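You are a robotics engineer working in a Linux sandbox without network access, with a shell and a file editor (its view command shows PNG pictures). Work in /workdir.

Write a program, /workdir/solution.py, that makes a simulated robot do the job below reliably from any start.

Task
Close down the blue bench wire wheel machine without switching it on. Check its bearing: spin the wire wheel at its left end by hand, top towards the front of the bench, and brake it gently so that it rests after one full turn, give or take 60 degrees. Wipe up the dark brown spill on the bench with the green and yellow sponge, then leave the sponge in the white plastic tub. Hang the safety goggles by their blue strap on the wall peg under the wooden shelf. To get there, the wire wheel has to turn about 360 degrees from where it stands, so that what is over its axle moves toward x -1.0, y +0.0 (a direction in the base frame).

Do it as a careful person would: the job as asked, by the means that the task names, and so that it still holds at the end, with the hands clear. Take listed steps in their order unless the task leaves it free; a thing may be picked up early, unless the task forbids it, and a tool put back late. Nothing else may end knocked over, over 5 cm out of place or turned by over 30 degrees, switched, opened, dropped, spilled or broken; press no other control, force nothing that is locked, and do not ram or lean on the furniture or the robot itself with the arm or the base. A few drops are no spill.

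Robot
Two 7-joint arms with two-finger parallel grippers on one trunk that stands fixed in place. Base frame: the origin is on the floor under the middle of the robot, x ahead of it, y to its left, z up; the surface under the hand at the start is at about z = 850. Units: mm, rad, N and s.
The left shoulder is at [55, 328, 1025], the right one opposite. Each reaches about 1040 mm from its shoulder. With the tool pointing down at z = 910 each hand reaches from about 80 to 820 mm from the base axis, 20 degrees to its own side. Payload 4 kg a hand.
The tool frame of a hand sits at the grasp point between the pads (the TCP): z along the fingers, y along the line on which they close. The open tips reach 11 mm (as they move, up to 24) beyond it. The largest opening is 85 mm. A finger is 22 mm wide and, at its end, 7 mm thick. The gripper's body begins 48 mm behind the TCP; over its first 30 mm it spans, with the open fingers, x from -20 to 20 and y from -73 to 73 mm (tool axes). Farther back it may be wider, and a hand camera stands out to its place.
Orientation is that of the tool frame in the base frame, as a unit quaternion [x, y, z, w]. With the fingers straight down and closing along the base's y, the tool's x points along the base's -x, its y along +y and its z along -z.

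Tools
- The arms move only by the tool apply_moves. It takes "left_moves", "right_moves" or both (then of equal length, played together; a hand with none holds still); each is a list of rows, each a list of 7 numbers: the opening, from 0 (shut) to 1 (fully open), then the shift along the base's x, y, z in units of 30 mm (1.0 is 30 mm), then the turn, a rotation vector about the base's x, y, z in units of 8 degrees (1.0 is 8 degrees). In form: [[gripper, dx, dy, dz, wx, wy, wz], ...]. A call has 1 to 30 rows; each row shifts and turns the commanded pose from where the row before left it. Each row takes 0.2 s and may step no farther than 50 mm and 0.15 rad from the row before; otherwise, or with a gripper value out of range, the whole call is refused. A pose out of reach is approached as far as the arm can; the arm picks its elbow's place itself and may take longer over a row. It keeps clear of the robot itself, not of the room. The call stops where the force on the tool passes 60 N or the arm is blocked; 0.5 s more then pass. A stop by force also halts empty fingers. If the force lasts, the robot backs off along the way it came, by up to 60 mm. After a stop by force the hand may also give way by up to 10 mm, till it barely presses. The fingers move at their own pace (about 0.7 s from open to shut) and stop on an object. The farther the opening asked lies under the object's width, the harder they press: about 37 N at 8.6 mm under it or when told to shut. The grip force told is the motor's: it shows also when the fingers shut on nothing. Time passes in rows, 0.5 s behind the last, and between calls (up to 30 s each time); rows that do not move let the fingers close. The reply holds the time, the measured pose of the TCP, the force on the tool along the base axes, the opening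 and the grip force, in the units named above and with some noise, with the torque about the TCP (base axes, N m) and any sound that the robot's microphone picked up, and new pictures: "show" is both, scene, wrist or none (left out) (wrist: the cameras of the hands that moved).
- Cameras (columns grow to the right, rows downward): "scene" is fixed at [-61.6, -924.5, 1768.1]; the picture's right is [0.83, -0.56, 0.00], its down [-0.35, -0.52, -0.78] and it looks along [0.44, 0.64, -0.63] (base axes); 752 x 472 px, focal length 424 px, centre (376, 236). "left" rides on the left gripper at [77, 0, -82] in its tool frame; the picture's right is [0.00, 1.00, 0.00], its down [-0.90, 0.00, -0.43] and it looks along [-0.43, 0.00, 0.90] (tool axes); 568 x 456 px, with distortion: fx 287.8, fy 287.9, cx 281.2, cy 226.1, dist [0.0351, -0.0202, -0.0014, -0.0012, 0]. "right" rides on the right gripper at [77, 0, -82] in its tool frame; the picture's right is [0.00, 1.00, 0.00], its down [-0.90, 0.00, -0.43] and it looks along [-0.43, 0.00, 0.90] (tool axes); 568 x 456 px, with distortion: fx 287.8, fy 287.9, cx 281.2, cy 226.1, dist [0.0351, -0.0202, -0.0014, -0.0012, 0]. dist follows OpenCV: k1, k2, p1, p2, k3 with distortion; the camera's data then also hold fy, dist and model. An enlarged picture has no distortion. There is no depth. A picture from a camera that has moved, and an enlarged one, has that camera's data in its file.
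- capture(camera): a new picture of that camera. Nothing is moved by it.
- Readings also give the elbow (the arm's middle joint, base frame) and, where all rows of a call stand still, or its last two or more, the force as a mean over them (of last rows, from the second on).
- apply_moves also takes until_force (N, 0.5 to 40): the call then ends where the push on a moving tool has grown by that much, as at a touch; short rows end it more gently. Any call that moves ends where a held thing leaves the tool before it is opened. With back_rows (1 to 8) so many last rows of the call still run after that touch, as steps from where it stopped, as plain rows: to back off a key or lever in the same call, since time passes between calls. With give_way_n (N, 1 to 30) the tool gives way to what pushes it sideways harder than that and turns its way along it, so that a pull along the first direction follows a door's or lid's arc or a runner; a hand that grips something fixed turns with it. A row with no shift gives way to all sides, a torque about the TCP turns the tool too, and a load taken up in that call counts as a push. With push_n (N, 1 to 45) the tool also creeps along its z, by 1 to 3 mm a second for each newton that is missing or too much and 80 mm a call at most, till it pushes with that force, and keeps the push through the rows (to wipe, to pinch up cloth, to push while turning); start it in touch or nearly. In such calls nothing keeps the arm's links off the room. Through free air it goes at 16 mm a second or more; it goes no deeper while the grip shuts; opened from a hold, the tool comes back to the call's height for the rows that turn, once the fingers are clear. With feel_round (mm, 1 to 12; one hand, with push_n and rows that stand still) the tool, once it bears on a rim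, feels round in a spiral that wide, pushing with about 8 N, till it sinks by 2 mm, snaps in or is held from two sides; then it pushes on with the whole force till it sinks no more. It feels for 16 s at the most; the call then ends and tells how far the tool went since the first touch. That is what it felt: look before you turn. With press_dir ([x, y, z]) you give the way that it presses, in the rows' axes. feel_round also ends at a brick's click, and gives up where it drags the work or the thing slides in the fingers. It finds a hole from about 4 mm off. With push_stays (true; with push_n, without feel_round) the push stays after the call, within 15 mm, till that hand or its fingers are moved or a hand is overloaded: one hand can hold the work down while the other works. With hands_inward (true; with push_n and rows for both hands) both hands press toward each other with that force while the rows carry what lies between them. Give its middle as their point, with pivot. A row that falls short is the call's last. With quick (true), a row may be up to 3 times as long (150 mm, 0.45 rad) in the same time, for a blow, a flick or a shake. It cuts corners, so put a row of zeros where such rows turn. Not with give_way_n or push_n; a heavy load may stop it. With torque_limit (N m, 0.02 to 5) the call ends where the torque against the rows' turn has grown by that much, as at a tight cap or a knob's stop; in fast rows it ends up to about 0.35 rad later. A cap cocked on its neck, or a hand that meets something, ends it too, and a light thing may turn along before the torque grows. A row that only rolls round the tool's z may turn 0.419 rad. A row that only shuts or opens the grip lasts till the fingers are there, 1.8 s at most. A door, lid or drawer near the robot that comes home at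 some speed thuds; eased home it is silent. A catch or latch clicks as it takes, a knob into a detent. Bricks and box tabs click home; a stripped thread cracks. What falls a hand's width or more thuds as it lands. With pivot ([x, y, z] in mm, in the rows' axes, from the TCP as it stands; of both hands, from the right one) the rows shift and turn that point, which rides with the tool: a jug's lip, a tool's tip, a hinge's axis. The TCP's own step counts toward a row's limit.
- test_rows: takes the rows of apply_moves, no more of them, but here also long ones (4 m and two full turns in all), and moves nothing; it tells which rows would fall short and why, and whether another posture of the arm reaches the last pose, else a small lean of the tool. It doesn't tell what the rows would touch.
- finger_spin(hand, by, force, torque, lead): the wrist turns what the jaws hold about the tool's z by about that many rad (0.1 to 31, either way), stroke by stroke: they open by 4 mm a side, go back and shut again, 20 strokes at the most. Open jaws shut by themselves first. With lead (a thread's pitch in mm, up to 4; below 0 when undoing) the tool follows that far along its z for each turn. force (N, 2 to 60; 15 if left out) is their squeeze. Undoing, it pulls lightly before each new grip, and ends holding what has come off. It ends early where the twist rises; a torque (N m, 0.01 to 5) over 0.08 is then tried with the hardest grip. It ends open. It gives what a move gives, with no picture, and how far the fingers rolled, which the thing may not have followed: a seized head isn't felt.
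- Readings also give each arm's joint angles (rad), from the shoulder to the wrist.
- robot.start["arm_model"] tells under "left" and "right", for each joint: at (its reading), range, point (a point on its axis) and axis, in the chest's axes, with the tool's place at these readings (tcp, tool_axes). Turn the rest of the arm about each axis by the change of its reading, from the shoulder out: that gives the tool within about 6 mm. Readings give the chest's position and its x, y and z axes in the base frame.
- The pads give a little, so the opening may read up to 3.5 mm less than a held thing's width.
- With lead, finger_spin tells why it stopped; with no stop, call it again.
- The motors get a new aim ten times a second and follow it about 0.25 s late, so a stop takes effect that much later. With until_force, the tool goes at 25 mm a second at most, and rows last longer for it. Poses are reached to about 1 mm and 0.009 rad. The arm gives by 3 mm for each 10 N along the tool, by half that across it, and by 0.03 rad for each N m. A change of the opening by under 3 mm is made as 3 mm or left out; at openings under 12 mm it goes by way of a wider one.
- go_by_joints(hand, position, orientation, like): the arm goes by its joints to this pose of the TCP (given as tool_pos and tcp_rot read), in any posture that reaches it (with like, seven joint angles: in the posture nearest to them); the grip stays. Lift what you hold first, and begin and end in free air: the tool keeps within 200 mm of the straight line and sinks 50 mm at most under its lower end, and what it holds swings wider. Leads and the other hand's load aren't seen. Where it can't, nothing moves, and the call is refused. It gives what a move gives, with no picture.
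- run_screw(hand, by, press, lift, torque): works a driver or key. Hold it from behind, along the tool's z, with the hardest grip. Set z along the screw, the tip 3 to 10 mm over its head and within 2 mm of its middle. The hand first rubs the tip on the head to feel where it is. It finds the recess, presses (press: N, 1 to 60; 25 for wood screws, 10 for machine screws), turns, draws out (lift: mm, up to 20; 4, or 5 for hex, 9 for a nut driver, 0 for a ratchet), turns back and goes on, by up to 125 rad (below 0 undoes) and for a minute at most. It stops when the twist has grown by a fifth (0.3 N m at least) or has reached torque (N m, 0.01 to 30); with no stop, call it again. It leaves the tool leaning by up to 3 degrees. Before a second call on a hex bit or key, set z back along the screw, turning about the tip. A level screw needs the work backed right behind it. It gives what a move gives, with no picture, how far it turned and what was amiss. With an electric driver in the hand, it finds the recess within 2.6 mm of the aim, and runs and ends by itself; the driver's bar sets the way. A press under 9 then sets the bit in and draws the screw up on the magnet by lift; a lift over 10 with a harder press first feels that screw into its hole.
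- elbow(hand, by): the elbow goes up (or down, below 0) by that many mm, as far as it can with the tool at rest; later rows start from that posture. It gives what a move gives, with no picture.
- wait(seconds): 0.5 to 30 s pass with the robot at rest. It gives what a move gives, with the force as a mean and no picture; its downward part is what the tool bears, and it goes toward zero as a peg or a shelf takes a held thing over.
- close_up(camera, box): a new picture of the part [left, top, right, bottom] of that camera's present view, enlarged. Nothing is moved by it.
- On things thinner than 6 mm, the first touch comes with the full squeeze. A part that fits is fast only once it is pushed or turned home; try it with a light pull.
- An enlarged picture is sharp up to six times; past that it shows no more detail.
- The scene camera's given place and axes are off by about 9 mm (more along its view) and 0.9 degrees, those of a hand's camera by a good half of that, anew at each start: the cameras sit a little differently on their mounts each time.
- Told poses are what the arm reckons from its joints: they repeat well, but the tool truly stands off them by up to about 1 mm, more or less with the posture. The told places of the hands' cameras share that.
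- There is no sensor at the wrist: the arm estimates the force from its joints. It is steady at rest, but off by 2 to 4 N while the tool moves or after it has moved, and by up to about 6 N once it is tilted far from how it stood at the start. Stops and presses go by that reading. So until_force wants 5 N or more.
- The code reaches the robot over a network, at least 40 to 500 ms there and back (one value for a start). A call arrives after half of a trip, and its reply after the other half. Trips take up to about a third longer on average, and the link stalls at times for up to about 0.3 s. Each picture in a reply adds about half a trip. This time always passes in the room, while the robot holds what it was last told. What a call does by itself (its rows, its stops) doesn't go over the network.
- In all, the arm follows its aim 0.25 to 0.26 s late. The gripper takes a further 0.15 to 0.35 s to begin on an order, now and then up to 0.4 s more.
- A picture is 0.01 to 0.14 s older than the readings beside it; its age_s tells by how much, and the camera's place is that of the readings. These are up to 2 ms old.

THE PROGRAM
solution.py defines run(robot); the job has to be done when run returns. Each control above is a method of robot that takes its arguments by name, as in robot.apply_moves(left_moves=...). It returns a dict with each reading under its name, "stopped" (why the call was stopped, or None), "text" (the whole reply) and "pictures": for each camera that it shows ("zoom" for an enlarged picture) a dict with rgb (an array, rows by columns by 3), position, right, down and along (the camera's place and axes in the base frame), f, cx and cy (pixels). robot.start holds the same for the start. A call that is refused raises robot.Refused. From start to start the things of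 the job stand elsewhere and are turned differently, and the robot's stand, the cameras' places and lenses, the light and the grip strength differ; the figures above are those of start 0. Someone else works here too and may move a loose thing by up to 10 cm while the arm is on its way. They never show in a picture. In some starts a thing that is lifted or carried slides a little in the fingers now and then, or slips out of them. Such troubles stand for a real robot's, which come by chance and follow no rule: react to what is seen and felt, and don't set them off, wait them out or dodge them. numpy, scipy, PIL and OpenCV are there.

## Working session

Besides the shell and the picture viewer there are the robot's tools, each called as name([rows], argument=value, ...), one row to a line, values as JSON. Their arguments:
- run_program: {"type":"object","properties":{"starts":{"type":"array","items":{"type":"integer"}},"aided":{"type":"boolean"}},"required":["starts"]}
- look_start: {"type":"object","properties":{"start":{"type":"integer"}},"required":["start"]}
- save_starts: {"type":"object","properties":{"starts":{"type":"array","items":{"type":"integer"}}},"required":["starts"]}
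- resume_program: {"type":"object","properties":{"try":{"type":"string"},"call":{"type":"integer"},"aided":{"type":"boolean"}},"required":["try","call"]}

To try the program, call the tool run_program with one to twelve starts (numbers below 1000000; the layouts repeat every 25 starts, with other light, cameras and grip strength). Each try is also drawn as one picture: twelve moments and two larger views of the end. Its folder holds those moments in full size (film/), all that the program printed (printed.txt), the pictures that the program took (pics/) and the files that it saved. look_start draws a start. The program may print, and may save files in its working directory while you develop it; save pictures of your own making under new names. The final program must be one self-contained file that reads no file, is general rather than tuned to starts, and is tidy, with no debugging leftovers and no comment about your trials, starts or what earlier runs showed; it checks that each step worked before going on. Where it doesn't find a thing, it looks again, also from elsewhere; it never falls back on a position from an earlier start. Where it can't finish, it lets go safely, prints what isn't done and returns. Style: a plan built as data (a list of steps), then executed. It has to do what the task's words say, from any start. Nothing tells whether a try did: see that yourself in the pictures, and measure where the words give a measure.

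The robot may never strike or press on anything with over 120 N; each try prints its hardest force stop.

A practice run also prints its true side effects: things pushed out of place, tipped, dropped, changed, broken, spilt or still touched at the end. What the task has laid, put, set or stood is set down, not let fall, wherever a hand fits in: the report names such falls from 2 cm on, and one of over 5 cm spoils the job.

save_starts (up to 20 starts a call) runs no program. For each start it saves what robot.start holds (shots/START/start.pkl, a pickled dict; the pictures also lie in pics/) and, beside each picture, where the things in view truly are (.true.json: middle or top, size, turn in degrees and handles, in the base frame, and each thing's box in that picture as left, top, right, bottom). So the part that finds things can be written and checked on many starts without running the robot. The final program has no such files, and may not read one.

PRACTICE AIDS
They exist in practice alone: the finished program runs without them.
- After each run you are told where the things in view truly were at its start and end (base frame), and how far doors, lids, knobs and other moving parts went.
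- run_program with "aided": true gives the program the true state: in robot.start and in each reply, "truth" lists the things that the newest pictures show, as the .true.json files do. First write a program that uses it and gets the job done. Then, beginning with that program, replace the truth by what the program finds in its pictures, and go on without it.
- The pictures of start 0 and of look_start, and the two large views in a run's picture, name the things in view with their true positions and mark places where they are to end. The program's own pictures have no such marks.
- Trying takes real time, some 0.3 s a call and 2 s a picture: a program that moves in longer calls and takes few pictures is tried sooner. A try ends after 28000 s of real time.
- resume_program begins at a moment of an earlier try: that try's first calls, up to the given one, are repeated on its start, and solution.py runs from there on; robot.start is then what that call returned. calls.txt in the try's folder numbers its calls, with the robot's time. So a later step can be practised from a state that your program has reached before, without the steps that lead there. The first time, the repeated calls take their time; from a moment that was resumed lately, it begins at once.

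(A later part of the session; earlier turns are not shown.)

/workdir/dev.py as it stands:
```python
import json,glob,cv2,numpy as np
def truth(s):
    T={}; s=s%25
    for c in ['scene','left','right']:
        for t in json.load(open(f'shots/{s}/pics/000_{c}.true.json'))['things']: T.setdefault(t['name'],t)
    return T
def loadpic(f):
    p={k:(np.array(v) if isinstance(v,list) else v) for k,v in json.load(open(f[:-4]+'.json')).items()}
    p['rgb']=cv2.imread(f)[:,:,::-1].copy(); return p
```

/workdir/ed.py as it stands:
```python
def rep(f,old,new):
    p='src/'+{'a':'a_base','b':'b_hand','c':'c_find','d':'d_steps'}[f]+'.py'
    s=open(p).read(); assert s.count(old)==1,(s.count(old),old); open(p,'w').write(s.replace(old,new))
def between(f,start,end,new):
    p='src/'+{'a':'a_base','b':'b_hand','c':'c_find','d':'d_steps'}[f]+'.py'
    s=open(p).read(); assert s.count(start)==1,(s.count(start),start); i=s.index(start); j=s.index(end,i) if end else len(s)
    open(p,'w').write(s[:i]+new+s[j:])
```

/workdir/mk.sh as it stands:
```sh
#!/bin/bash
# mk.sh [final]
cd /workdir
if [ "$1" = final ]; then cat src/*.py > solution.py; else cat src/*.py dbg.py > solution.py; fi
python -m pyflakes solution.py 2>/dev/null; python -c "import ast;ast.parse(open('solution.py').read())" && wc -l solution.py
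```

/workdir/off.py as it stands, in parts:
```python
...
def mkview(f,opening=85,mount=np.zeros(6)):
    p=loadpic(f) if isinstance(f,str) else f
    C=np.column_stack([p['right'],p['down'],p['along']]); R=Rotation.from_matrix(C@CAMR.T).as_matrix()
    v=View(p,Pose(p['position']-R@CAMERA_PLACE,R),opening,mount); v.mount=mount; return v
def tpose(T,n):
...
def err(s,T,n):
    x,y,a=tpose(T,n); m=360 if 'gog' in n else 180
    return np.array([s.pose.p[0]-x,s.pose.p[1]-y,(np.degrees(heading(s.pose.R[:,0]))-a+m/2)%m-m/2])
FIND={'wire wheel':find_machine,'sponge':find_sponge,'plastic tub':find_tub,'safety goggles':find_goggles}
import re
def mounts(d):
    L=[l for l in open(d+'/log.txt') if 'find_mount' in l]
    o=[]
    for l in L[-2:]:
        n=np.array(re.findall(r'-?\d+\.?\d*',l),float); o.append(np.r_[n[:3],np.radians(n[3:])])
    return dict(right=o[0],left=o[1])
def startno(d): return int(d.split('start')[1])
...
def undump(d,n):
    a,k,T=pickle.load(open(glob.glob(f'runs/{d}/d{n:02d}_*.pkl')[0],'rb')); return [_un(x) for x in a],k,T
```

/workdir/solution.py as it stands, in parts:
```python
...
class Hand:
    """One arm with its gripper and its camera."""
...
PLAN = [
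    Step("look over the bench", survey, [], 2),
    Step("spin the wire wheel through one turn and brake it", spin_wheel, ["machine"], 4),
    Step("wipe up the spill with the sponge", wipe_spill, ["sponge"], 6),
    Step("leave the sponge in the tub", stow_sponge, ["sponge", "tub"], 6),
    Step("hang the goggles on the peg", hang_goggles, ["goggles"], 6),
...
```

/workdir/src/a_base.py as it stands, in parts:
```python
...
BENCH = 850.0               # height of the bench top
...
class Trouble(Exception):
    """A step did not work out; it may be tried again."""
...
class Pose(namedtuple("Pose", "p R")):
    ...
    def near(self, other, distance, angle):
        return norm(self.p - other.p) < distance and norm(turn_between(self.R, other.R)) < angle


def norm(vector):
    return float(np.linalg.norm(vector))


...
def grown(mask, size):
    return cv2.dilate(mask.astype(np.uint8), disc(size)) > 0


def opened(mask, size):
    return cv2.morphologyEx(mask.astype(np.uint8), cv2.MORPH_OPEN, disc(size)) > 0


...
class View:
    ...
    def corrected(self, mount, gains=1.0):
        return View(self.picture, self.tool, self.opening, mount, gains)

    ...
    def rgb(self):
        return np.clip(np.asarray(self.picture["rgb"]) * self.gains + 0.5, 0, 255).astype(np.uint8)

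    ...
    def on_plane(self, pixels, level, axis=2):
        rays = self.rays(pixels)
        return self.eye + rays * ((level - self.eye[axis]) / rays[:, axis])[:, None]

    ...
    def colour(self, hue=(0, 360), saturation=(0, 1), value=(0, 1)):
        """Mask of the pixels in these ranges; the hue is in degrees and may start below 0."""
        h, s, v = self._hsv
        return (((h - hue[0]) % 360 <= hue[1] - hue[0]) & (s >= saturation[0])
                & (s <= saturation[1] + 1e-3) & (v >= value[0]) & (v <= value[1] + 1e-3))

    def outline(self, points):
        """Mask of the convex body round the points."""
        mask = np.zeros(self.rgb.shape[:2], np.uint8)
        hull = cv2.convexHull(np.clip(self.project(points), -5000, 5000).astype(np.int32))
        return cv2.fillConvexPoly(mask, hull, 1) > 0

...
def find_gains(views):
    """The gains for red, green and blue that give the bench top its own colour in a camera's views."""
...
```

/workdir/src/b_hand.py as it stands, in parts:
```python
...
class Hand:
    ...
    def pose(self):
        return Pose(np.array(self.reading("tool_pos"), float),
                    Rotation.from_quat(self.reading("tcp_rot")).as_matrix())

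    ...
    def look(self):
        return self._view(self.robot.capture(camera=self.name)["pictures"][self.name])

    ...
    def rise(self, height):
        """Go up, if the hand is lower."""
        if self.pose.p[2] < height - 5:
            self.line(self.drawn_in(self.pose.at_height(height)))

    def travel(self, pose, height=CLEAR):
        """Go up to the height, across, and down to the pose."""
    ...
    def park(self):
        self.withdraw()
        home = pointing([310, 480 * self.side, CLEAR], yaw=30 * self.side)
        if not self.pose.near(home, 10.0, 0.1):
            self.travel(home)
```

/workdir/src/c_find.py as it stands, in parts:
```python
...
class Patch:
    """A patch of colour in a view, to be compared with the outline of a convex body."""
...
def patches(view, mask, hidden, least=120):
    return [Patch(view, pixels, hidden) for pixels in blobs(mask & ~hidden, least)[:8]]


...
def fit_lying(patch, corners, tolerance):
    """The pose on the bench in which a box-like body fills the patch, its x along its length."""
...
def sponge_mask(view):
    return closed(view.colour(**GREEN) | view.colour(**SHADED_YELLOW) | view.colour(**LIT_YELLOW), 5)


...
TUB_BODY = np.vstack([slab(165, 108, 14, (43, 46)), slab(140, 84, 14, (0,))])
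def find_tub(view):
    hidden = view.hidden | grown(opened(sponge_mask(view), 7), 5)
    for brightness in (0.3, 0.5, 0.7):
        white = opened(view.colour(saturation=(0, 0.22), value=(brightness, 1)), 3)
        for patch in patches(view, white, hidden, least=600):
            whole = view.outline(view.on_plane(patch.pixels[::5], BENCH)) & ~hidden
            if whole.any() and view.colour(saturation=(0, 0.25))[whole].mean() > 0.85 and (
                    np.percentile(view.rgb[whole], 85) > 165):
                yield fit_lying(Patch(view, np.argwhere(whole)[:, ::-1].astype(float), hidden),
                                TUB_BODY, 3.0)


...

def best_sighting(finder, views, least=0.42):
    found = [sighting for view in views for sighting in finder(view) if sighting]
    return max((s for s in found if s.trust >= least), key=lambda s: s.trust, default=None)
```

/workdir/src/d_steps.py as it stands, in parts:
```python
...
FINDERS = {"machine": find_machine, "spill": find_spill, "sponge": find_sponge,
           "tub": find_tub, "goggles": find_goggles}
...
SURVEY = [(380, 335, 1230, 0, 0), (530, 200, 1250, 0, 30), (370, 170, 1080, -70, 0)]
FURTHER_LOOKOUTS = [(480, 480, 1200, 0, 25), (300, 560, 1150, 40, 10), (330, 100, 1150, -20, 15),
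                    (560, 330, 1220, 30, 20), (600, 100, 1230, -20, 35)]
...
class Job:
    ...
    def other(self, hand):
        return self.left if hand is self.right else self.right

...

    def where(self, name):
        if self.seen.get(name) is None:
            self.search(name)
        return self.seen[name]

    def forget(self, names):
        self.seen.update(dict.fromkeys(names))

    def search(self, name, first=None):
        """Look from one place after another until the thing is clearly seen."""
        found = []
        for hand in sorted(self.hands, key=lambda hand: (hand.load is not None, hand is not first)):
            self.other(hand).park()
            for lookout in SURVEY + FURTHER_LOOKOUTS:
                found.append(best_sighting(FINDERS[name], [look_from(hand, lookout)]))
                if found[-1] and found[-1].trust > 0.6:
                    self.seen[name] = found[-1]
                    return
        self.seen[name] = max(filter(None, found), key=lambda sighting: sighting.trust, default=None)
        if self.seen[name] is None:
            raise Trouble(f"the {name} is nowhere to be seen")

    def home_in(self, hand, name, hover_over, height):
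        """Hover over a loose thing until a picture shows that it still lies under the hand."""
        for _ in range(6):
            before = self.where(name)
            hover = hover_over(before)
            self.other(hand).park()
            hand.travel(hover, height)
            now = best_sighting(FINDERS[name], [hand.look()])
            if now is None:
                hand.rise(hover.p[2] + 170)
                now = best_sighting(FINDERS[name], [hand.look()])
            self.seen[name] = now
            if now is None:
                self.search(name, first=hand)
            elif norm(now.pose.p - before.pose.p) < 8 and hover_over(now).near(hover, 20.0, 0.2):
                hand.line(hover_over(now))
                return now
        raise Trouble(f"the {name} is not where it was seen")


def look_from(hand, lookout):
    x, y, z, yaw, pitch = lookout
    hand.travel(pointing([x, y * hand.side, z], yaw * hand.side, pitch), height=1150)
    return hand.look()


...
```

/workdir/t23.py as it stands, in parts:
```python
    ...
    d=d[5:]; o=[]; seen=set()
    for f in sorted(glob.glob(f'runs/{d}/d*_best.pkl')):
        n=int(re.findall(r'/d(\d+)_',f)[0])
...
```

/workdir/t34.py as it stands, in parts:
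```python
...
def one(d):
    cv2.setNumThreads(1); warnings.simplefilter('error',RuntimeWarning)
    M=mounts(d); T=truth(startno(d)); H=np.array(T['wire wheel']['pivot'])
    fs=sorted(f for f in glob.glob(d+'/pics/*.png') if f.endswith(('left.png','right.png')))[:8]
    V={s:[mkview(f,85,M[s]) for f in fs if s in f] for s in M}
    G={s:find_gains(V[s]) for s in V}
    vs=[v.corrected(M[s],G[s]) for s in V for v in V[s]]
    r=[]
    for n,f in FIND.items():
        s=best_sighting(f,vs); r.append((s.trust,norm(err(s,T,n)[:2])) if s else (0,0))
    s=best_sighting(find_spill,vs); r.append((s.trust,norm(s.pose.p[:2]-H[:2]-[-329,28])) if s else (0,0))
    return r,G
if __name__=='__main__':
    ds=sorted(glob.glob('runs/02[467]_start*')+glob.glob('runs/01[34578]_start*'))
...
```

View /workdir/v/m.png

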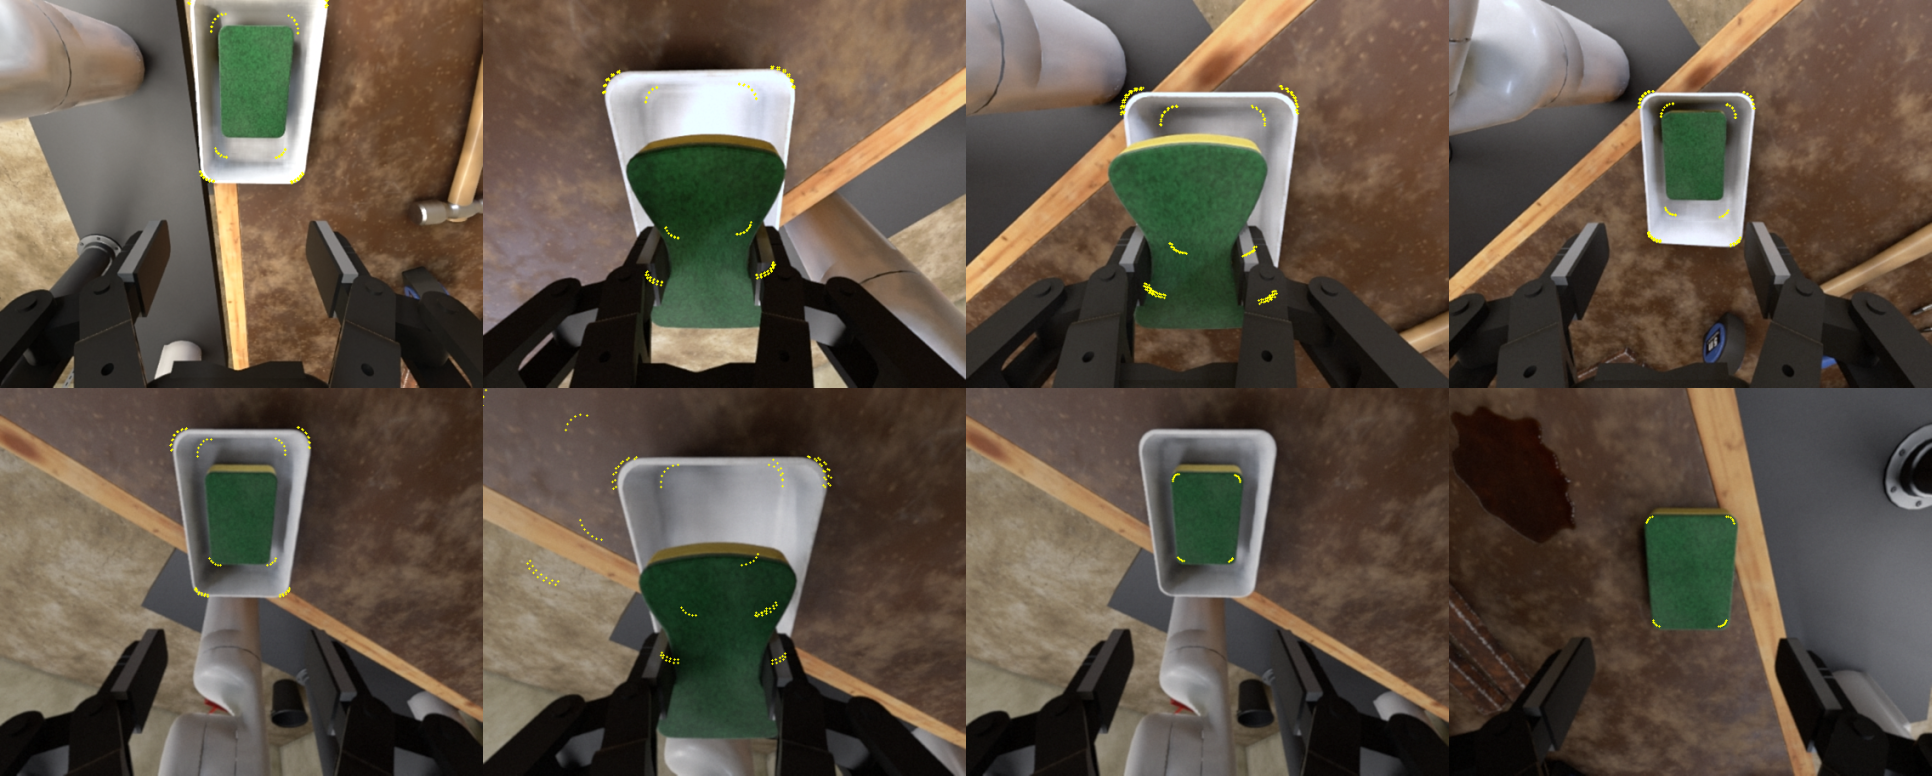

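```bash
cd /workdir && cat > t35.py <<'E'
from off import *
from multiprocessing import Pool
def cands(view):
    hidden = view.hidden | grown(opened(sponge_mask(view), 7), 5)
    for brightness in (0.3, 0.4, 0.5, 0.7):
        white = opened(view.colour(saturation=(0, 0.22), value=(brightness, 1)), 3)
        for patch in patches(view, white, hidden, least=600):
            whole = view.outline(view.on_plane(patch.pixels[::5], BENCH)) & ~hidden
            if whole.any():
                w=view.colour(saturation=(0, 0.25))[whole].mean()
                if w>0.7:
                    s=fit_lying(Patch(view, np.argwhere(whole)[:, ::-1].astype(float), hidden),TUB_BODY, 3.0)
                    if s and s.trust>0: yield s,brightness,w,np.percentile(view.rgb[whole], 85)
def one(d):
    cv2.setNumThreads(1)
    M=mounts(d); T=truth(startno(d))
    fs=sorted(f for f in glob.glob(d+'/pics/*.png') if f.endswith(('left.png','right.png')))[:8]
    V={s:[mkview(f,85,M[s]) for f in fs if s in f] for s in M}
    G={s:find_gains(V[s]) for s in V}
    vs=[('survey',v.corrected(M[s],G[s])) for s in V for v in V[s]]
    for f in sorted(glob.glob(d+'/d*_best.pkl')):
        n=int(f.split('/')[-1][1:3]); a,k,_=undump(d[5:],n)
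        if a[0] is find_tub:
            v=a[1][0]; side='left' if norm(v.eye-v.picture['position'])-norm(M['left'][:3])<0.2 and abs(norm(v.eye-v.picture['position'])-norm(M['left'][:3]))<abs(norm(v.eye-v.picture['position'])-norm(M['right'][:3])) else 'right'
            vs.append((f'hover{n}' if v.opening<55 else f'after{n}',v.corrected(M[side],G[side])))
    return [(d[5:],k,[(norm(err(s,T,'plastic tub')[:2]),s.trust,b,w,p) for s,b,w,p in cands(v)]) for k,v in vs]
if __name__=='__main__':
    ds=sorted(glob.glob('runs/02[4679]_start*')+glob.glob('runs/01[578]_start*'))
    with Pool(2) as p: R=sum(p.map(one,ds),[])
    pickle.dump(R,open('v/tub.pkl','wb'))
E
time OMP_NUM_THREADS=1 python t35.py; cat > t36.py <<'E'
import pickle,numpy as np
np.set_printoptions(precision=2,suppress=True,linewidth=200)
R=pickle.load(open('v/tub.pkl','rb'))
for kind in ('hover','after'):
    B=[(d,k,max([x for x in c if x[0]<12] or [(0,0,0,0,0)],key=lambda x:x[1])) for d,k,c in R if k.startswith(kind)]
    A=np.array([b[2] for b in B]); ok=A[:,1]>0
    print(kind,len(B),'\n',np.percentile(A[ok],[0,5,50,100],axis=0)); print([(d,k,[np.round(x,2).tolist() for x in c]) for d,k,c in R if k.startswith(kind) and not any(x[0]<12 for x in c)])
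F=[(d,k,np.round(x,2).tolist()) for d,k,c in R for x in c if x[0]>=12 and x[1]>0.25]
print(len(F))
for f in sorted(F,key=lambda f:-f[2][1])[:25]: print(f)
E
python t36.py
```

```text
hover 80 
 [[  0.07   0.45   0.3    0.98 166.  ]
 [  0.38   0.46   0.3    0.98 180.  ]
 [  1.25   0.5    0.5    1.   216.  ]
 [  9.63   0.71   0.7    1.   255.  ]]
[]
after 465 
 [[  0.03   0.07   0.3    0.92 176.  ]
 [  0.54   0.34   0.3    0.95 196.  ]
 [  1.86   0.85   0.5    1.   230.  ]
 [ 11.84   0.95   0.7    1.   255.  ]]
[('015_start305', 'after4', [[366.38, 0.13, 0.3, 1.0, 186.0], [198.33, 0.2, 0.4, 0.78, 171.0], [38.56, 0.08, 0.5, 1.0, 254.0]]), ('015_start305', 'after6', []), ('015_start305', 'after7', [[724.81, 0.19, 0.3, 1.0, 230.0], [724.81, 0.19, 0.4, 1.0, 230.0], [724.81, 0.19, 0.5, 1.0, 230.0], [724.81, 0.19, 0.7, 1.0, 230.0]]), ('015_start305', 'after8', []), ('015_start305', 'after9', []), ('015_start305', 'after10', []), ('015_start305', 'after11', [[30.01, 0.2, 0.4, 0.97, 255.0], [30.23, 0.19, 0.5, 1.0, 255.0], [30.64, 0.19, 0.7, 1.0, 255.0]]), ('015_start305', 'after12', [[846.36, 0.23, 0.7, 1.0, 232.0]]), ('015_start305', 'after13', []), ('015_start305', 'after16', []), ('015_start305', 'after17', [[720.73, 0.18, 0.3, 1.0, 254.0], [720.73, 0.18, 0.4, 1.0, 254.0], [720.73, 0.18, 0.5, 1.0, 254.0], [720.73, 0.18, 0.7, 1.0, 254.0]]), ('015_start305', 'after18', []), ('015_start305', 'after19', []), ('015_start305', 'after20', []), ('015_start305', 'after21', [[22.03, 0.17, 0.4, 0.96, 255.0], [21.65, 0.18, 0.5, 0.96, 255.0], [30.97, 0.21, 0.7, 1.0, 255.0]]), ('015_start305', 'after22', [[844.36, 0.22, 0.3, 0.99, 227.0], [538.03, 0.19, 0.3, 0.96, 117.0], [844.36, 0.22, 0.4, 0.99, 227.0], [535.83, 0.19, 0.4, 0.97, 117.0], [844.36, 0.22, 0.5, 0.99, 227.0], [844.36, 0.22, 0.7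, 0.99, 227.0]]), ('015_start305', 'after23', []), ('015_start305', 'after26', []), ('015_start305', 'after27', [[727.74, 0.22, 0.3, 1.0, 244.0], [727.74, 0.22, 0.4, 1.0, 244.0], [727.74, 0.22, 0.5, 1.0, 244.0], [729.02, 0.25, 0.7, 1.0, 244.0]]), ('015_start305', 'after28', []), ('015_start305', 'after29', []), ('015_start305', 'after30', []), ('015_start305', 'after31', [[21.29, 0.18, 0.4, 0.94, 255.0], [22.35, 0.17, 0.5, 0.97, 255.0], [29.8, 0.2, 0.7, 1.0, 255.0]]), ('015_start305', 'after32', [[535.92, 0.16, 0.3, 1.0, 121.0], [533.95, 0.17, 0.4, 1.0, 121.0], [845.06, 0.23, 0.7, 1.0, 235.0]]), ('015_start305', 'after33', []), ('015_start305', 'after36', []), ('015_start305', 'after37', [[727.85, 0.19, 0.3, 1.0, 252.0], [727.85, 0.19, 0.4, 1.0, 252.0], [727.85, 0.19, 0.5, 1.0, 252.0], [729.03, 0.19, 0.7, 1.0, 252.0]]), ('015_start305', 'after38', []), ('015_start305', 'after39', []), ('015_start305', 'after40', []), ('015_start305', 'after41', [[26.68, 0.14, 0.4, 0.93, 255.0], [27.29, 0.2, 0.5, 0.96, 255.0], [30.33, 0.2, 0.7, 1.0, 255.0]]), ('015_start305', 'after42', [[844.09, 0.2, 0.3, 1.0, 231.0], [844.09, 0.2, 0.4, 1.0, 231.0], [844.09, 0.2, 0.5, 1.0, 231.0], [847.54, 0.22, 0.7, 1.0, 232.0]]), ('015_start305', 'after43', []), ('015_start306', 'after21', []), ('015_start306', 'after22', [[805.29, 0.15, 0.5, 0.89, 178.0], [572.53, 0.21, 0.5, 1.0, 150.0]]), ('015_start306', 'after23', [[1021.43, 0.29, 0.3, 0.95, 147.0], [1018.97, 0.26, 0.4, 0.96, 147.0]]), ('015_start306', 'after24', []), ('015_start306', 'after25', [[509.45, 0.06, 0.3, 0.97, 99.0]]), ('015_start306', 'after26', [[182.22, 0.18, 0.3, 0.86, 98.0], [298.61, 0.15, 0.4, 1.0, 118.0]]), ('015_start306', 'after27', []), ('015_start306', 'after28', []), ('015_start306', 'after46', []), ('015_start306', 'after47',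 [[768.89, 0.14, 0.3, 0.8, 188.0], [246.18, 0.17, 0.3, 0.76, 112.0], [562.39, 0.27, 0.5, 1.0, 153.0]]), ('015_start306', 'after48', []), ('015_start306', 'after49', []), ('015_start306', 'after50', [[521.81, 0.19, 0.3, 0.97, 100.0], [559.7, 0.15, 0.4, 0.97, 116.0]]), ('015_start306', 'after51', [[186.42, 0.26, 0.3, 0.76, 111.0], [333.79, 0.2, 0.4, 1.0, 129.0]]), ('015_start306', 'after52', []), ('015_start306', 'after53', []), ('015_start306', 'after71', []), ('015_start306', 'after72', []), ('015_start306', 'after73', []), ('015_start306', 'after74', []), ('015_start306', 'after75', [[513.15, 0.19, 0.3, 0.95, 93.0]]), ('015_start306', 'after76', [[185.24, 0.23, 0.3, 0.79, 106.0]]), ('015_start306', 'after77', []), ('015_start306', 'after78', []), ('015_start306', 'after96', []), ('015_start306', 'after97', []), ('015_start306', 'after98', [[1019.11, 0.33, 0.4, 0.96, 143.0]]), ('015_start306', 'after99', []), ('015_start311', 'after24', []), ('015_start311', 'after26', [[630.22, 0.42, 0.4, 0.76, 169.0]]), ('015_start311', 'after27', [[156.85, 0.21, 0.3, 1.0, 90.0]]), ('015_start311', 'after43', []), ('015_start311', 'after45', [[637.47, 0.32, 0.4, 0.79, 161.0], [651.06, 0.24, 0.5, 0.84, 164.0]]), ('015_start311', 'after46', []), ('015_start311', 'after62', []), ('015_start311', 'after64', [[626.57, 0.4, 0.4, 0.74, 177.0]]), ('015_start311', 'after65', []), ('015_start311', 'after81', []), ('015_start311', 'after83', [[631.1, 0.4, 0.4, 0.77, 163.0]]), ('015_start311', 'after84', [[151.55, 0.15, 0.3, 1.0, 88.0]]), ('015_start313', 'after22', [[822.05, 0.37, 0.4, 0.7, 200.0], [820.37, 0.38, 0.5, 0.71, 200.0], [824.73, 0.22, 0.7, 0.8, 202.0]]), ('015_start313', 'after23', []), ('015_start313', 'after24', []), ('015_start313', 'after25', []), ('015_start313', 'after26', [[824.13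, 0.34, 0.3, 0.77, 174.0], [826.77, 0.28, 0.4, 0.77, 174.0]]), ('015_start313', 'after27', []), ('015_start313', 'after28', [[518.01, 0.23, 0.3, 0.86, 176.0], [519.85, 0.14, 0.4, 0.88, 182.0], [539.09, 0.27, 0.5, 0.99, 193.0]]), ('015_start313', 'after29', []), ('015_start313', 'after44', [[820.21, 0.38, 0.5, 0.71, 190.0]]), ('015_start313', 'after45', []), ('015_start313', 'after46', []), ('015_start313', 'after47', [[1229.18, 0.19, 0.4, 1.0, 136.0]]), ('015_start313', 'after48', [[824.89, 0.33, 0.3, 0.76, 157.0], [513.49, 0.08, 0.3, 0.88, 110.0], [826.65, 0.29, 0.4, 0.76, 157.0], [578.22, 0.2, 0.4, 1.0, 130.0], [490.11, 0.06, 0.4, 0.9, 110.0]]), ('015_start313', 'after49', [[318.01, 0.16, 0.4, 1.0, 152.0], [302.92, 0.14, 0.5, 1.0, 153.0]]), ('015_start313', 'after50', [[513.24, 0.23, 0.3, 0.79, 157.0], [509.59, 0.15, 0.4, 0.8, 161.0]]), ('015_start313', 'after51', []), ('015_start313', 'after69', []), ('015_start313', 'after70', [[529.86, 0.21, 0.3, 0.88, 149.0]]), ('015_start313', 'after71', []), ('015_start313', 'after72', []), ('015_start313', 'after73', [[823.69, 0.3, 0.3, 0.76, 159.0], [824.49, 0.27, 0.4, 0.77, 159.0]]), ('015_start313', 'after74', []), ('015_start313', 'after75', [[515.19, 0.19, 0.3, 0.79, 168.0], [511.19, 0.16, 0.4, 0.83, 174.0]]), ('015_start313', 'after76', []), ('015_start313', 'after91', [[822.38, 0.39, 0.3, 0.7, 185.0], [823.2, 0.38, 0.4, 0.72, 186.0], [822.61, 0.37, 0.5, 0.73, 186.0]]), ('015_start313', 'after92', []), ('015_start313', 'after93', []), ('015_start313', 'after94', []), ('015_start313', 'after95', [[822.6, 0.32, 0.3, 0.78, 160.0], [824.9, 0.25, 0.4, 0.78, 160.0], [581.75, 0.18, 0.4, 0.99, 131.0]]), ('015_start313', 'after96', []), ('015_start313', 'after97', [[519.17, 0.2, 0.3, 0.86, 166.0]]), ('015_start313', 'after98', []),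 ('015_start315', 'after18', []), ('015_start315', 'after19', []), ('015_start315', 'after20', []), ('015_start315', 'after21', []), ('015_start315', 'after22', [[636.79, 0.24, 0.4, 1.0, 118.0]]), ('015_start315', 'after23', []), ('015_start315', 'after24', []), ('015_start315', 'after25', [[865.97, 0.24, 0.5, 0.97, 151.0]]), ('015_start315', 'after40', []), ('015_start315', 'after41', []), ('015_start315', 'after42', []), ('015_start315', 'after43', []), ('015_start315', 'after44', [[421.76, 0.14, 0.3, 0.89, 123.0], [664.27, 0.22, 0.4, 1.0, 132.0], [421.76, 0.14, 0.4, 0.89, 123.0]]), ('015_start315', 'after45', []), ('015_start315', 'after46', [[506.21, 0.25, 0.3, 0.97, 129.0]]), ('015_start315', 'after47', []), ('015_start315', 'after62', []), ('015_start315', 'after63', []), ('015_start315', 'after64', []), ('015_start315', 'after65', []), ('015_start315', 'after66', [[646.71, 0.14, 0.4, 1.0, 125.0]]), ('015_start315', 'after67', []), ('015_start315', 'after68', []), ('015_start315', 'after69', [[886.3, 0.13, 0.4, 0.97, 153.0]]), ('015_start315', 'after84', []), ('015_start315', 'after85', []), ('015_start315', 'after86', []), ('015_start315', 'after87', []), ('015_start315', 'after88', [[437.95, 0.17, 0.3, 0.9, 114.0], [651.57, 0.14, 0.4, 1.0, 123.0]]), ('015_start315', 'after89', []), ('015_start315', 'after90', []), ('015_start315', 'after91', [[883.13, 0.13, 0.4, 0.98, 154.0]]), ('015_start317', 'after6', []), ('015_start317', 'after7', []), ('015_start317', 'after8', []), ('015_start317', 'after9', []), ('015_start317', 'after10', []), ('015_start317', 'after11', []), ('015_start317', 'after12', [[442.38, 0.26, 0.3, 0.97, 151.0]]), ('015_start317', 'after13', []), ('015_start317', 'after16', []), ('015_start317', 'after17', []), ('015_start317', 'after18', []), ('015_start317',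 'after19', []), ('015_start317', 'after20', []), ('015_start317', 'after22', [[436.1, 0.15, 0.3, 0.98, 150.0], [432.68, 0.16, 0.4, 0.98, 156.0]]), ('015_start317', 'after23', []), ('015_start317', 'after26', [[173.28, 0.22, 0.5, 1.0, 137.0]]), ('015_start317', 'after27', []), ('015_start317', 'after28', []), ('015_start317', 'after29', []), ('015_start317', 'after30', []), ('015_start317', 'after32', [[434.82, 0.15, 0.3, 0.96, 145.0]]), ('015_start317', 'after33', []), ('015_start317', 'after36', []), ('015_start317', 'after37', []), ('015_start317', 'after38', []), ('015_start317', 'after39', []), ('015_start317', 'after40', []), ('015_start317', 'after41', [[12.9, 0.19, 0.5, 1.0, 222.0]]), ('015_start317', 'after42', [[429.76, 0.15, 0.3, 0.97, 149.0]]), ('015_start317', 'after43', []), ('015_start318', 'after18', []), ('015_start318', 'after19', []), ('015_start318', 'after20', []), ('015_start318', 'after21', []), ('015_start318', 'after22', []), ('015_start318', 'after24', []), ('015_start318', 'after25', [[20.22, 0.14, 0.7, 1.0, 255.0]]), ('015_start318', 'after40', []), ('015_start318', 'after41', []), ('015_start318', 'after42', [[783.22, 0.15, 0.3, 0.98, 206.0], [783.28, 0.15, 0.4, 0.98, 206.0]]), ('015_start318', 'after43', []), ('015_start318', 'after44', []), ('015_start318', 'after46', []), ('015_start318', 'after62', []), ('015_start318', 'after63', []), ('015_start318', 'after64', [[781.82, 0.15, 0.4, 0.98, 199.0], [792.65, 0.18, 0.5, 0.98, 199.0]]), ('015_start318', 'after65', [[575.69, 0.16, 0.3, 0.93, 155.0]]), ('015_start318', 'after66', []), ('015_start318', 'after68', []), ('015_start318', 'after69', [[34.5, 0.19, 0.3, 0.92, 255.0], [34.5, 0.19, 0.4, 0.92, 255.0], [37.32, 0.18, 0.5, 0.94, 255.0], [20.74, 0.15, 0.7, 1.0, 255.0]]), ('015_start318', 'after84',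 []), ('015_start318', 'after85', []), ('015_start318', 'after86', []), ('015_start318', 'after87', []), ('015_start318', 'after88', []), ('015_start318', 'after89', [[12.32, 0.19, 0.3, 0.99, 255.0], [13.74, 0.24, 0.4, 1.0, 255.0], [13.93, 0.19, 0.5, 1.0, 255.0], [14.33, 0.2, 0.7, 1.0, 255.0]]), ('015_start318', 'after90', []), ('015_start318', 'after91', [[20.36, 0.13, 0.5, 0.92, 255.0]]), ('015_start320', 'after22', []), ('015_start320', 'after23', []), ('015_start320', 'after24', [[842.43, 0.28, 0.5, 0.82, 199.0]]), ('015_start320', 'after25', []), ('015_start320', 'after26', []), ('015_start320', 'after27', []), ('015_start320', 'after28', [[270.69, 0.28, 0.4, 0.96, 154.0], [257.93, 0.22, 0.5, 0.98, 155.0]]), ('015_start320', 'after29', []), ('015_start320', 'after47', []), ('015_start320', 'after48', []), ('015_start320', 'after49', [[842.84, 0.31, 0.3, 0.83, 191.0], [842.84, 0.31, 0.4, 0.83, 191.0], [840.96, 0.27, 0.5, 0.82, 191.0]]), ('015_start320', 'after50', [[786.54, 0.18, 0.3, 0.94, 100.0]]), ('015_start320', 'after51', []), ('015_start320', 'after52', [[843.96, 0.13, 0.3, 0.81, 195.0]]), ('015_start320', 'after53', [[238.09, 0.15, 0.5, 0.98, 144.0]]), ('015_start320', 'after54', []), ('015_start320', 'after72', []), ('015_start320', 'after73', []), ('015_start320', 'after74', [[839.18, 0.28, 0.3, 0.81, 186.0], [839.18, 0.28, 0.4, 0.81, 186.0]]), ('015_start320', 'after75', []), ('015_start320', 'after76', []), ('015_start320', 'after77', [[846.24, 0.14, 0.3, 0.81, 190.0], [846.9, 0.15, 0.4, 0.81, 190.0], [846.32, 0.13, 0.5, 0.81, 190.0]]), ('015_start320', 'after78', []), ('015_start320', 'after79', []), ('015_start320', 'after97', []), ('015_start320', 'after98', []), ('015_start320', 'after99', [[840.92, 0.29, 0.3, 0.81, 181.0], [840.87, 0.29, 0.4, 0.81, 181.0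]]), ('015_start322', 'after21', []), ('015_start322', 'after22', [[1006.96, 0.18, 0.4, 0.82, 176.0]]), ('015_start322', 'after23', [[1006.58, 0.12, 0.3, 0.93, 141.0]]), ('015_start322', 'after24', []), ('015_start322', 'after25', [[640.27, 0.08, 0.4, 1.0, 110.0]]), ('015_start322', 'after26', []), ('015_start322', 'after27', [[677.78, 0.17, 0.3, 0.99, 101.0], [928.46, 0.04, 0.7, 1.0, 186.0]]), ('015_start322', 'after28', []), ('015_start322', 'after46', []), ('015_start322', 'after47', [[1005.33, 0.18, 0.3, 0.81, 167.0]]), ('015_start322', 'after48', [[998.67, 0.2, 0.3, 0.89, 165.0], [1003.29, 0.13, 0.4, 0.88, 165.0]]), ('015_start322', 'after49', []), ('015_start322', 'after50', []), ('015_start322', 'after51', []), ('015_start322', 'after52', [[923.43, 0.2, 0.3, 1.0, 169.0], [669.73, 0.22, 0.3, 1.0, 93.0], [923.74, 0.15, 0.4, 1.0, 170.0], [925.78, 0.15, 0.5, 1.0, 171.0]]), ('015_start322', 'after53', []), ('015_start322', 'after71', []), ('015_start322', 'after72', []), ('015_start322', 'after73', [[995.64, 0.09, 0.3, 0.88, 148.6], [1001.02, 0.24, 0.4, 0.93, 149.0]]), ('015_start322', 'after74', []), ('015_start322', 'after75', [[628.46, 0.18, 0.4, 1.0, 110.0]]), ('015_start322', 'after76', [[402.7, 0.26, 0.5, 1.0, 146.0]]), ('015_start322', 'after77', [[947.63, 0.19, 0.3, 1.0, 161.0], [648.6, 0.2, 0.3, 0.99, 87.0], [947.63, 0.19, 0.4, 1.0, 161.0], [947.63, 0.19, 0.5, 1.0, 161.0]]), ('015_start322', 'after78', []), ('015_start322', 'after96', []), ('015_start322', 'after97', []), ('015_start322', 'after98', [[1021.49, 0.12, 0.3, 0.91, 161.0], [1092.51, 0.2, 0.3, 0.98, 145.0], [1092.51, 0.2, 0.4, 0.98, 145.0], [1002.38, 0.21, 0.4, 0.9, 161.0]]), ('015_start322', 'after99', []), ('015_start323', 'after18', []), ('015_start323', 'after19', []), ('015_start323', 'after20',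 []), ('015_start323', 'after21', []), ('015_start323', 'after22', []), ('015_start323', 'after24', []), ('015_start323', 'after25', [[645.73, 0.25, 0.3, 0.95, 97.0]]), ('015_start323', 'after40', []), ('015_start323', 'after41', []), ('015_start323', 'after42', []), ('015_start323', 'after43', [[510.64, 0.34, 0.4, 0.97, 154.0]]), ('015_start323', 'after44', []), ('015_start323', 'after46', []), ('015_start323', 'after47', [[638.1, 0.32, 0.3, 0.94, 99.0]]), ('015_start323', 'after62', []), ('015_start323', 'after63', []), ('015_start323', 'after64', []), ('015_start323', 'after65', [[942.28, 0.21, 0.3, 1.0, 129.0]]), ('015_start323', 'after66', []), ('015_start323', 'after68', []), ('015_start323', 'after69', []), ('015_start323', 'after84', []), ('015_start323', 'after85', []), ('015_start323', 'after86', []), ('015_start323', 'after87', []), ('015_start323', 'after88', []), ('015_start323', 'after90', []), ('015_start323', 'after91', [[637.76, 0.35, 0.3, 0.95, 95.0]]), ('015_start324', 'after21', []), ('015_start324', 'after22', []), ('015_start324', 'after23', []), ('015_start324', 'after24', []), ('015_start324', 'after25', []), ('015_start324', 'after26', []), ('015_start324', 'after27', []), ('015_start324', 'after28', []), ('015_start324', 'after46', []), ('015_start324', 'after47', [[703.31, 0.17, 0.3, 0.99, 177.0], [703.31, 0.17, 0.4, 0.99, 177.0]]), ('015_start324', 'after48', []), ('015_start324', 'after49', []), ('015_start324', 'after50', []), ('015_start324', 'after51', [[419.34, 0.2, 0.5, 1.0, 145.0]]), ('015_start324', 'after52', []), ('015_start324', 'after53', []), ('015_start324', 'after71', []), ('015_start324', 'after72', []), ('015_start324', 'after73', []), ('015_start324', 'after74', []), ('015_start324', 'after75', []), ('015_start324', 'after76',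 [[428.74, 0.17, 0.5, 1.0, 144.0]]), ('015_start324', 'after77', [[724.16, 0.14, 0.3, 1.0, 105.0]]), ('015_start324', 'after78', []), ('015_start324', 'after96', []), ('015_start324', 'after97', []), ('015_start324', 'after98', []), ('015_start324', 'after99', []), ('018_start410', 'after16', []), ('018_start410', 'after17', []), ('018_start410', 'after18', []), ('018_start410', 'after19', []), ('018_start410', 'after20', []), ('018_start410', 'after21', []), ('018_start410', 'after22', [[836.6, 0.23, 0.4, 0.73, 187.0], [833.36, 0.18, 0.5, 0.75, 187.0]]), ('018_start410', 'after23', [[748.28, 0.14, 0.3, 0.99, 225.0], [748.28, 0.14, 0.4, 0.99, 225.0], [748.28, 0.14, 0.5, 0.99, 225.0]]), ('018_start410', 'after24', []), ('018_start410', 'after25', [[630.12, 0.17, 0.5, 1.0, 195.0]]), ('018_start410', 'after26', [[684.06, 0.07, 0.5, 0.99, 185.0], [701.52, 0.14, 0.7, 1.0, 191.0]]), ('018_start410', 'after27', [[389.23, 0.2, 0.5, 0.99, 223.0]]), ('018_start410', 'after28', []), ('018_start410', 'after29', [[254.79, 0.14, 0.5, 1.0, 247.0]]), ('018_start410', 'after30', []), ('018_start410', 'after31', [[289.76, 0.21, 0.7, 1.0, 243.0]]), ('018_start410', 'after32', [[364.24, 0.15, 0.7, 1.0, 243.0]]), ('018_start410', 'after33', []), ('018_start410', 'after34', []), ('018_start410', 'after35', []), ('018_start410', 'after36', []), ('018_start410', 'after37', []), ('018_start410', 'after38', []), ('018_start410', 'after39', [[770.34, 0.12, 0.3, 0.99, 214.0], [770.34, 0.12, 0.4, 0.99, 214.0], [770.34, 0.12, 0.5, 0.99, 214.0], [770.34, 0.12, 0.7, 0.99, 214.0]]), ('018_start410', 'after40', []), ('018_start410', 'after41', []), ('018_start410', 'after42', [[685.8, 0.18, 0.5, 0.99, 193.0], [326.4, 0.15, 0.7, 1.0, 240.0], [697.39, 0.13, 0.7, 1.0, 197.0]]), ('018_start410', 'after43', [[125.52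, 0.92, 0.3, 0.98, 223.0], [125.49, 0.93, 0.4, 0.98, 223.0], [125.46, 0.93, 0.5, 0.99, 223.0]]), ('026_start613', 'after4', [])]
124
('018_start410', 'after43', [125.49, 0.93, 0.4, 0.98, 223.0])
('018_start410', 'after43', [125.46, 0.93, 0.5, 0.99, 223.0])
('018_start410', 'after43', [125.52, 0.92, 0.3, 0.98, 223.0])
('018_start403', 'survey', [321.13, 0.43, 0.5, 0.84, 142.0])
('015_start311', 'after26', [630.22, 0.42, 0.4, 0.76, 169.0])
('015_start311', 'after64', [626.57, 0.4, 0.4, 0.74, 177.0])
('015_start311', 'after83', [631.1, 0.4, 0.4, 0.77, 163.0])
('015_start313', 'survey', [822.59, 0.39, 0.3, 0.71, 200.0])
('015_start313', 'after91', [822.38, 0.39, 0.3, 0.7, 185.0])
('015_start313', 'survey', [823.25, 0.38, 0.4, 0.71, 200.0])
('015_start313', 'survey', [823.24, 0.38, 0.5, 0.71, 200.0])
('015_start313', 'after22', [820.37, 0.38, 0.5, 0.71, 200.0])
('015_start313', 'after44', [820.21, 0.38, 0.5, 0.71, 190.0])
('015_start313', 'after91', [823.2, 0.38, 0.4, 0.72, 186.0])
('015_start313', 'after22', [822.05, 0.37, 0.4, 0.7, 200.0])
('015_start313', 'after91', [822.61, 0.37, 0.5, 0.73, 186.0])
('015_start322', 'survey', [546.48, 0.36, 0.3, 0.94, 158.0])
('015_start323', 'after91', [637.76, 0.35, 0.3, 0.95, 95.0])
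('027_start623', 'survey', [751.49, 0.35, 0.3, 0.96, 114.0])
('015_start313', 'survey', [1165.96, 0.34, 0.5, 1.0, 192.0])
('015_start313', 'after26', [824.13, 0.34, 0.3, 0.77, 174.0])
('015_start315', 'survey', [16.37, 0.34, 0.5, 1.0, 221.0])
('015_start317', 'survey', [969.95, 0.34, 0.3, 0.82, 124.0])
('015_start323', 'after43', [510.64, 0.34, 0.4, 0.97, 154.0])
('018_start416', 'survey', [662.8, 0.34, 0.7, 1.0, 183.0])
real	2m23.790s
user	4m32.746s
sys	0m2.157s
```

```bash
cd /workdir && python - <<'E'
from ed import *
rep('c','np.percentile(view.rgb[whole], 85) > 165','np.percentile(view.rgb[whole], 85) > 125')
between('c','def best_sighting(',None,'''def best_sighting(finder, views, expected=None):
    """The most trusted sighting, or None.  Less trust will do for one at the expected place."""
    def will_do(sighting):
        as_expected = expected is not None and norm(sighting.pose.p - expected.pose.p) < 12
        return sighting.trust >= (0.3 if as_expected else 0.42)

    found = [sighting for view in views for sighting in finder(view) if sighting and will_do(sighting)]
    return max(found, key=lambda sighting: sighting.trust, default=None)


''')
between('d','    def where(self, name):','def look_from(','''    def where(self, name):
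        if self.seen.get(name) is None:
            self.seen[name] = self.search(name)
        return self.seen[name]

    def forget(self, names):
        self.seen.update(dict.fromkeys(names))

    def search(self, name, first=None):
        """Look from one place after another until the thing is clearly seen."""
        found = []
        for hand in sorted(self.hands, key=lambda hand: (hand.load is not None, hand is not first)):
            self.other(hand).park()
            for lookout in SURVEY + FURTHER_LOOKOUTS:
                sighting = best_sighting(FINDERS[name], [look_from(hand, lookout)])
                if sighting and sighting.trust > 0.6:
                    return sighting
                found += [sighting] if sighting else []
        if not found:
            raise Trouble(f"the {name} cannot be found")
        return max(found, key=lambda sighting: sighting.trust)

    def home_in(self, hand, name, hover_over, height):
        """Hover over a loose thing, and follow it until a new picture shows it in the same place."""
        def approach(sighting):
            self.other(hand).park()
            hand.travel(hover_over(sighting), height)
            return hand.pose

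        for _ in range(6):
            before = self.where(name)
            hover = approach(before)
            now = best_sighting(FINDERS[name], [hand.look()], before)
            if now is None:
                hand.rise(hover.p[2] + 170)
                now = best_sighting(FINDERS[name], [hand.look()], before)
            now = self.seen[name] = now or self.search(name, first=hand)
            if norm(now.pose.p - before.pose.p) < 8 and hover_over(now).near(hover, 20.0, 0.2):
                approach(now)
                return now
        raise Trouble(f"the {name} cannot be kept in sight")


''')
E
tail -c 300 src/c_find.py | cat -A | tail -5; head -3 src/d_steps.py
```

```text
$
    found = [sighting for view in views for sighting in finder(view) if sighting and will_do(sighting)]$
    return max(found, key=lambda sighting: sighting.trust, default=None)$
$
$
# ---------------------------------------------------------------- the robot's knowledge

FINDERS = {"machine": find_machine, "spill": find_spill, "sponge": find_sponge,
```

```bash
cd /workdir && python - <<'E'
import glob,re,numpy as np
R=[]
for f in sorted(glob.glob('runs/0[12]*/log.txt')):
    L=[l for l in open(f) if l.startswith('# in hand')]
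    for i,l in enumerate(L):
        n=np.array(re.findall(r'-?\d+\.\d*',l),float)
        if len(n)==9: R.append((f.split('/')[1],i,np.linalg.norm(n[3:6]).round(1),np.linalg.norm(n[6:]).round(1)))
for i in range(3):
    A=[r for r in R if r[1]==i]; print(i,len(A),np.percentile([r[2] for r in A],[50,90,100]),np.percentile([r[3] for r in A],[50,90,100]),[(r[0],float(r[2]),float(r[3])) for r in sorted(A,key=lambda r:-r[3])[:3]])
E
```

```text
0 69 [ 4.5   9.06 18.8 ] [ 3.2   6.62 10.4 ] [('013_start103', 14.0, 10.4), ('027_start617', 10.0, 9.9), ('013_start117', 18.8, 8.9)]
1 69 [ 2.4   5.52 16.2 ] [ 1.9   5.46 18.2 ] [('015_start320', 16.2, 18.2), ('014_start206', 7.5, 9.4), ('013_start110', 5.5, 8.4)]
2 68 [0.95 2.16 7.5 ] [0.8 1.8 5.6] [('018_start404', 6.5, 5.6), ('014_start213', 4.0, 4.5), ('029_start704', 2.6, 2.6)]
```

```bash
cd /workdir && cat > e10.py <<'E'

# experiment: let the goggles slip out at some moment
PLAN[:] = [PLAN[0], PLAN[4]]
_c0 = Hand._call
_st = dict(n=0, done=False)
def _c1(self, tool, may_stop=False, **k):
    if self.load and self.load.name == "goggles" and not _st["done"] and tool != "capture":
        _st["n"] += 1
        when = int(abs(self.robot.start["pictures"]["scene"]["position"][0]) * 10) % 3
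        if _st["n"] == (2, 3, 5)[when]:
            _st["done"] = True
            print("slip at", self.pose.p)
            self.robot.apply_moves(right_moves=[[0.3, 0, 0, 0, 0, 0, 0]] * 4)
            self.robot.apply_moves(right_moves=[[0, 0, 0, 0, 0, 0, 0]])
    return _c0(self, tool, may_stop, **k)
Hand._call = _c1
E
./mk.sh && cat src/*.py dbg.py e10.py > solution.py
```

```text
1521 solution.py
```

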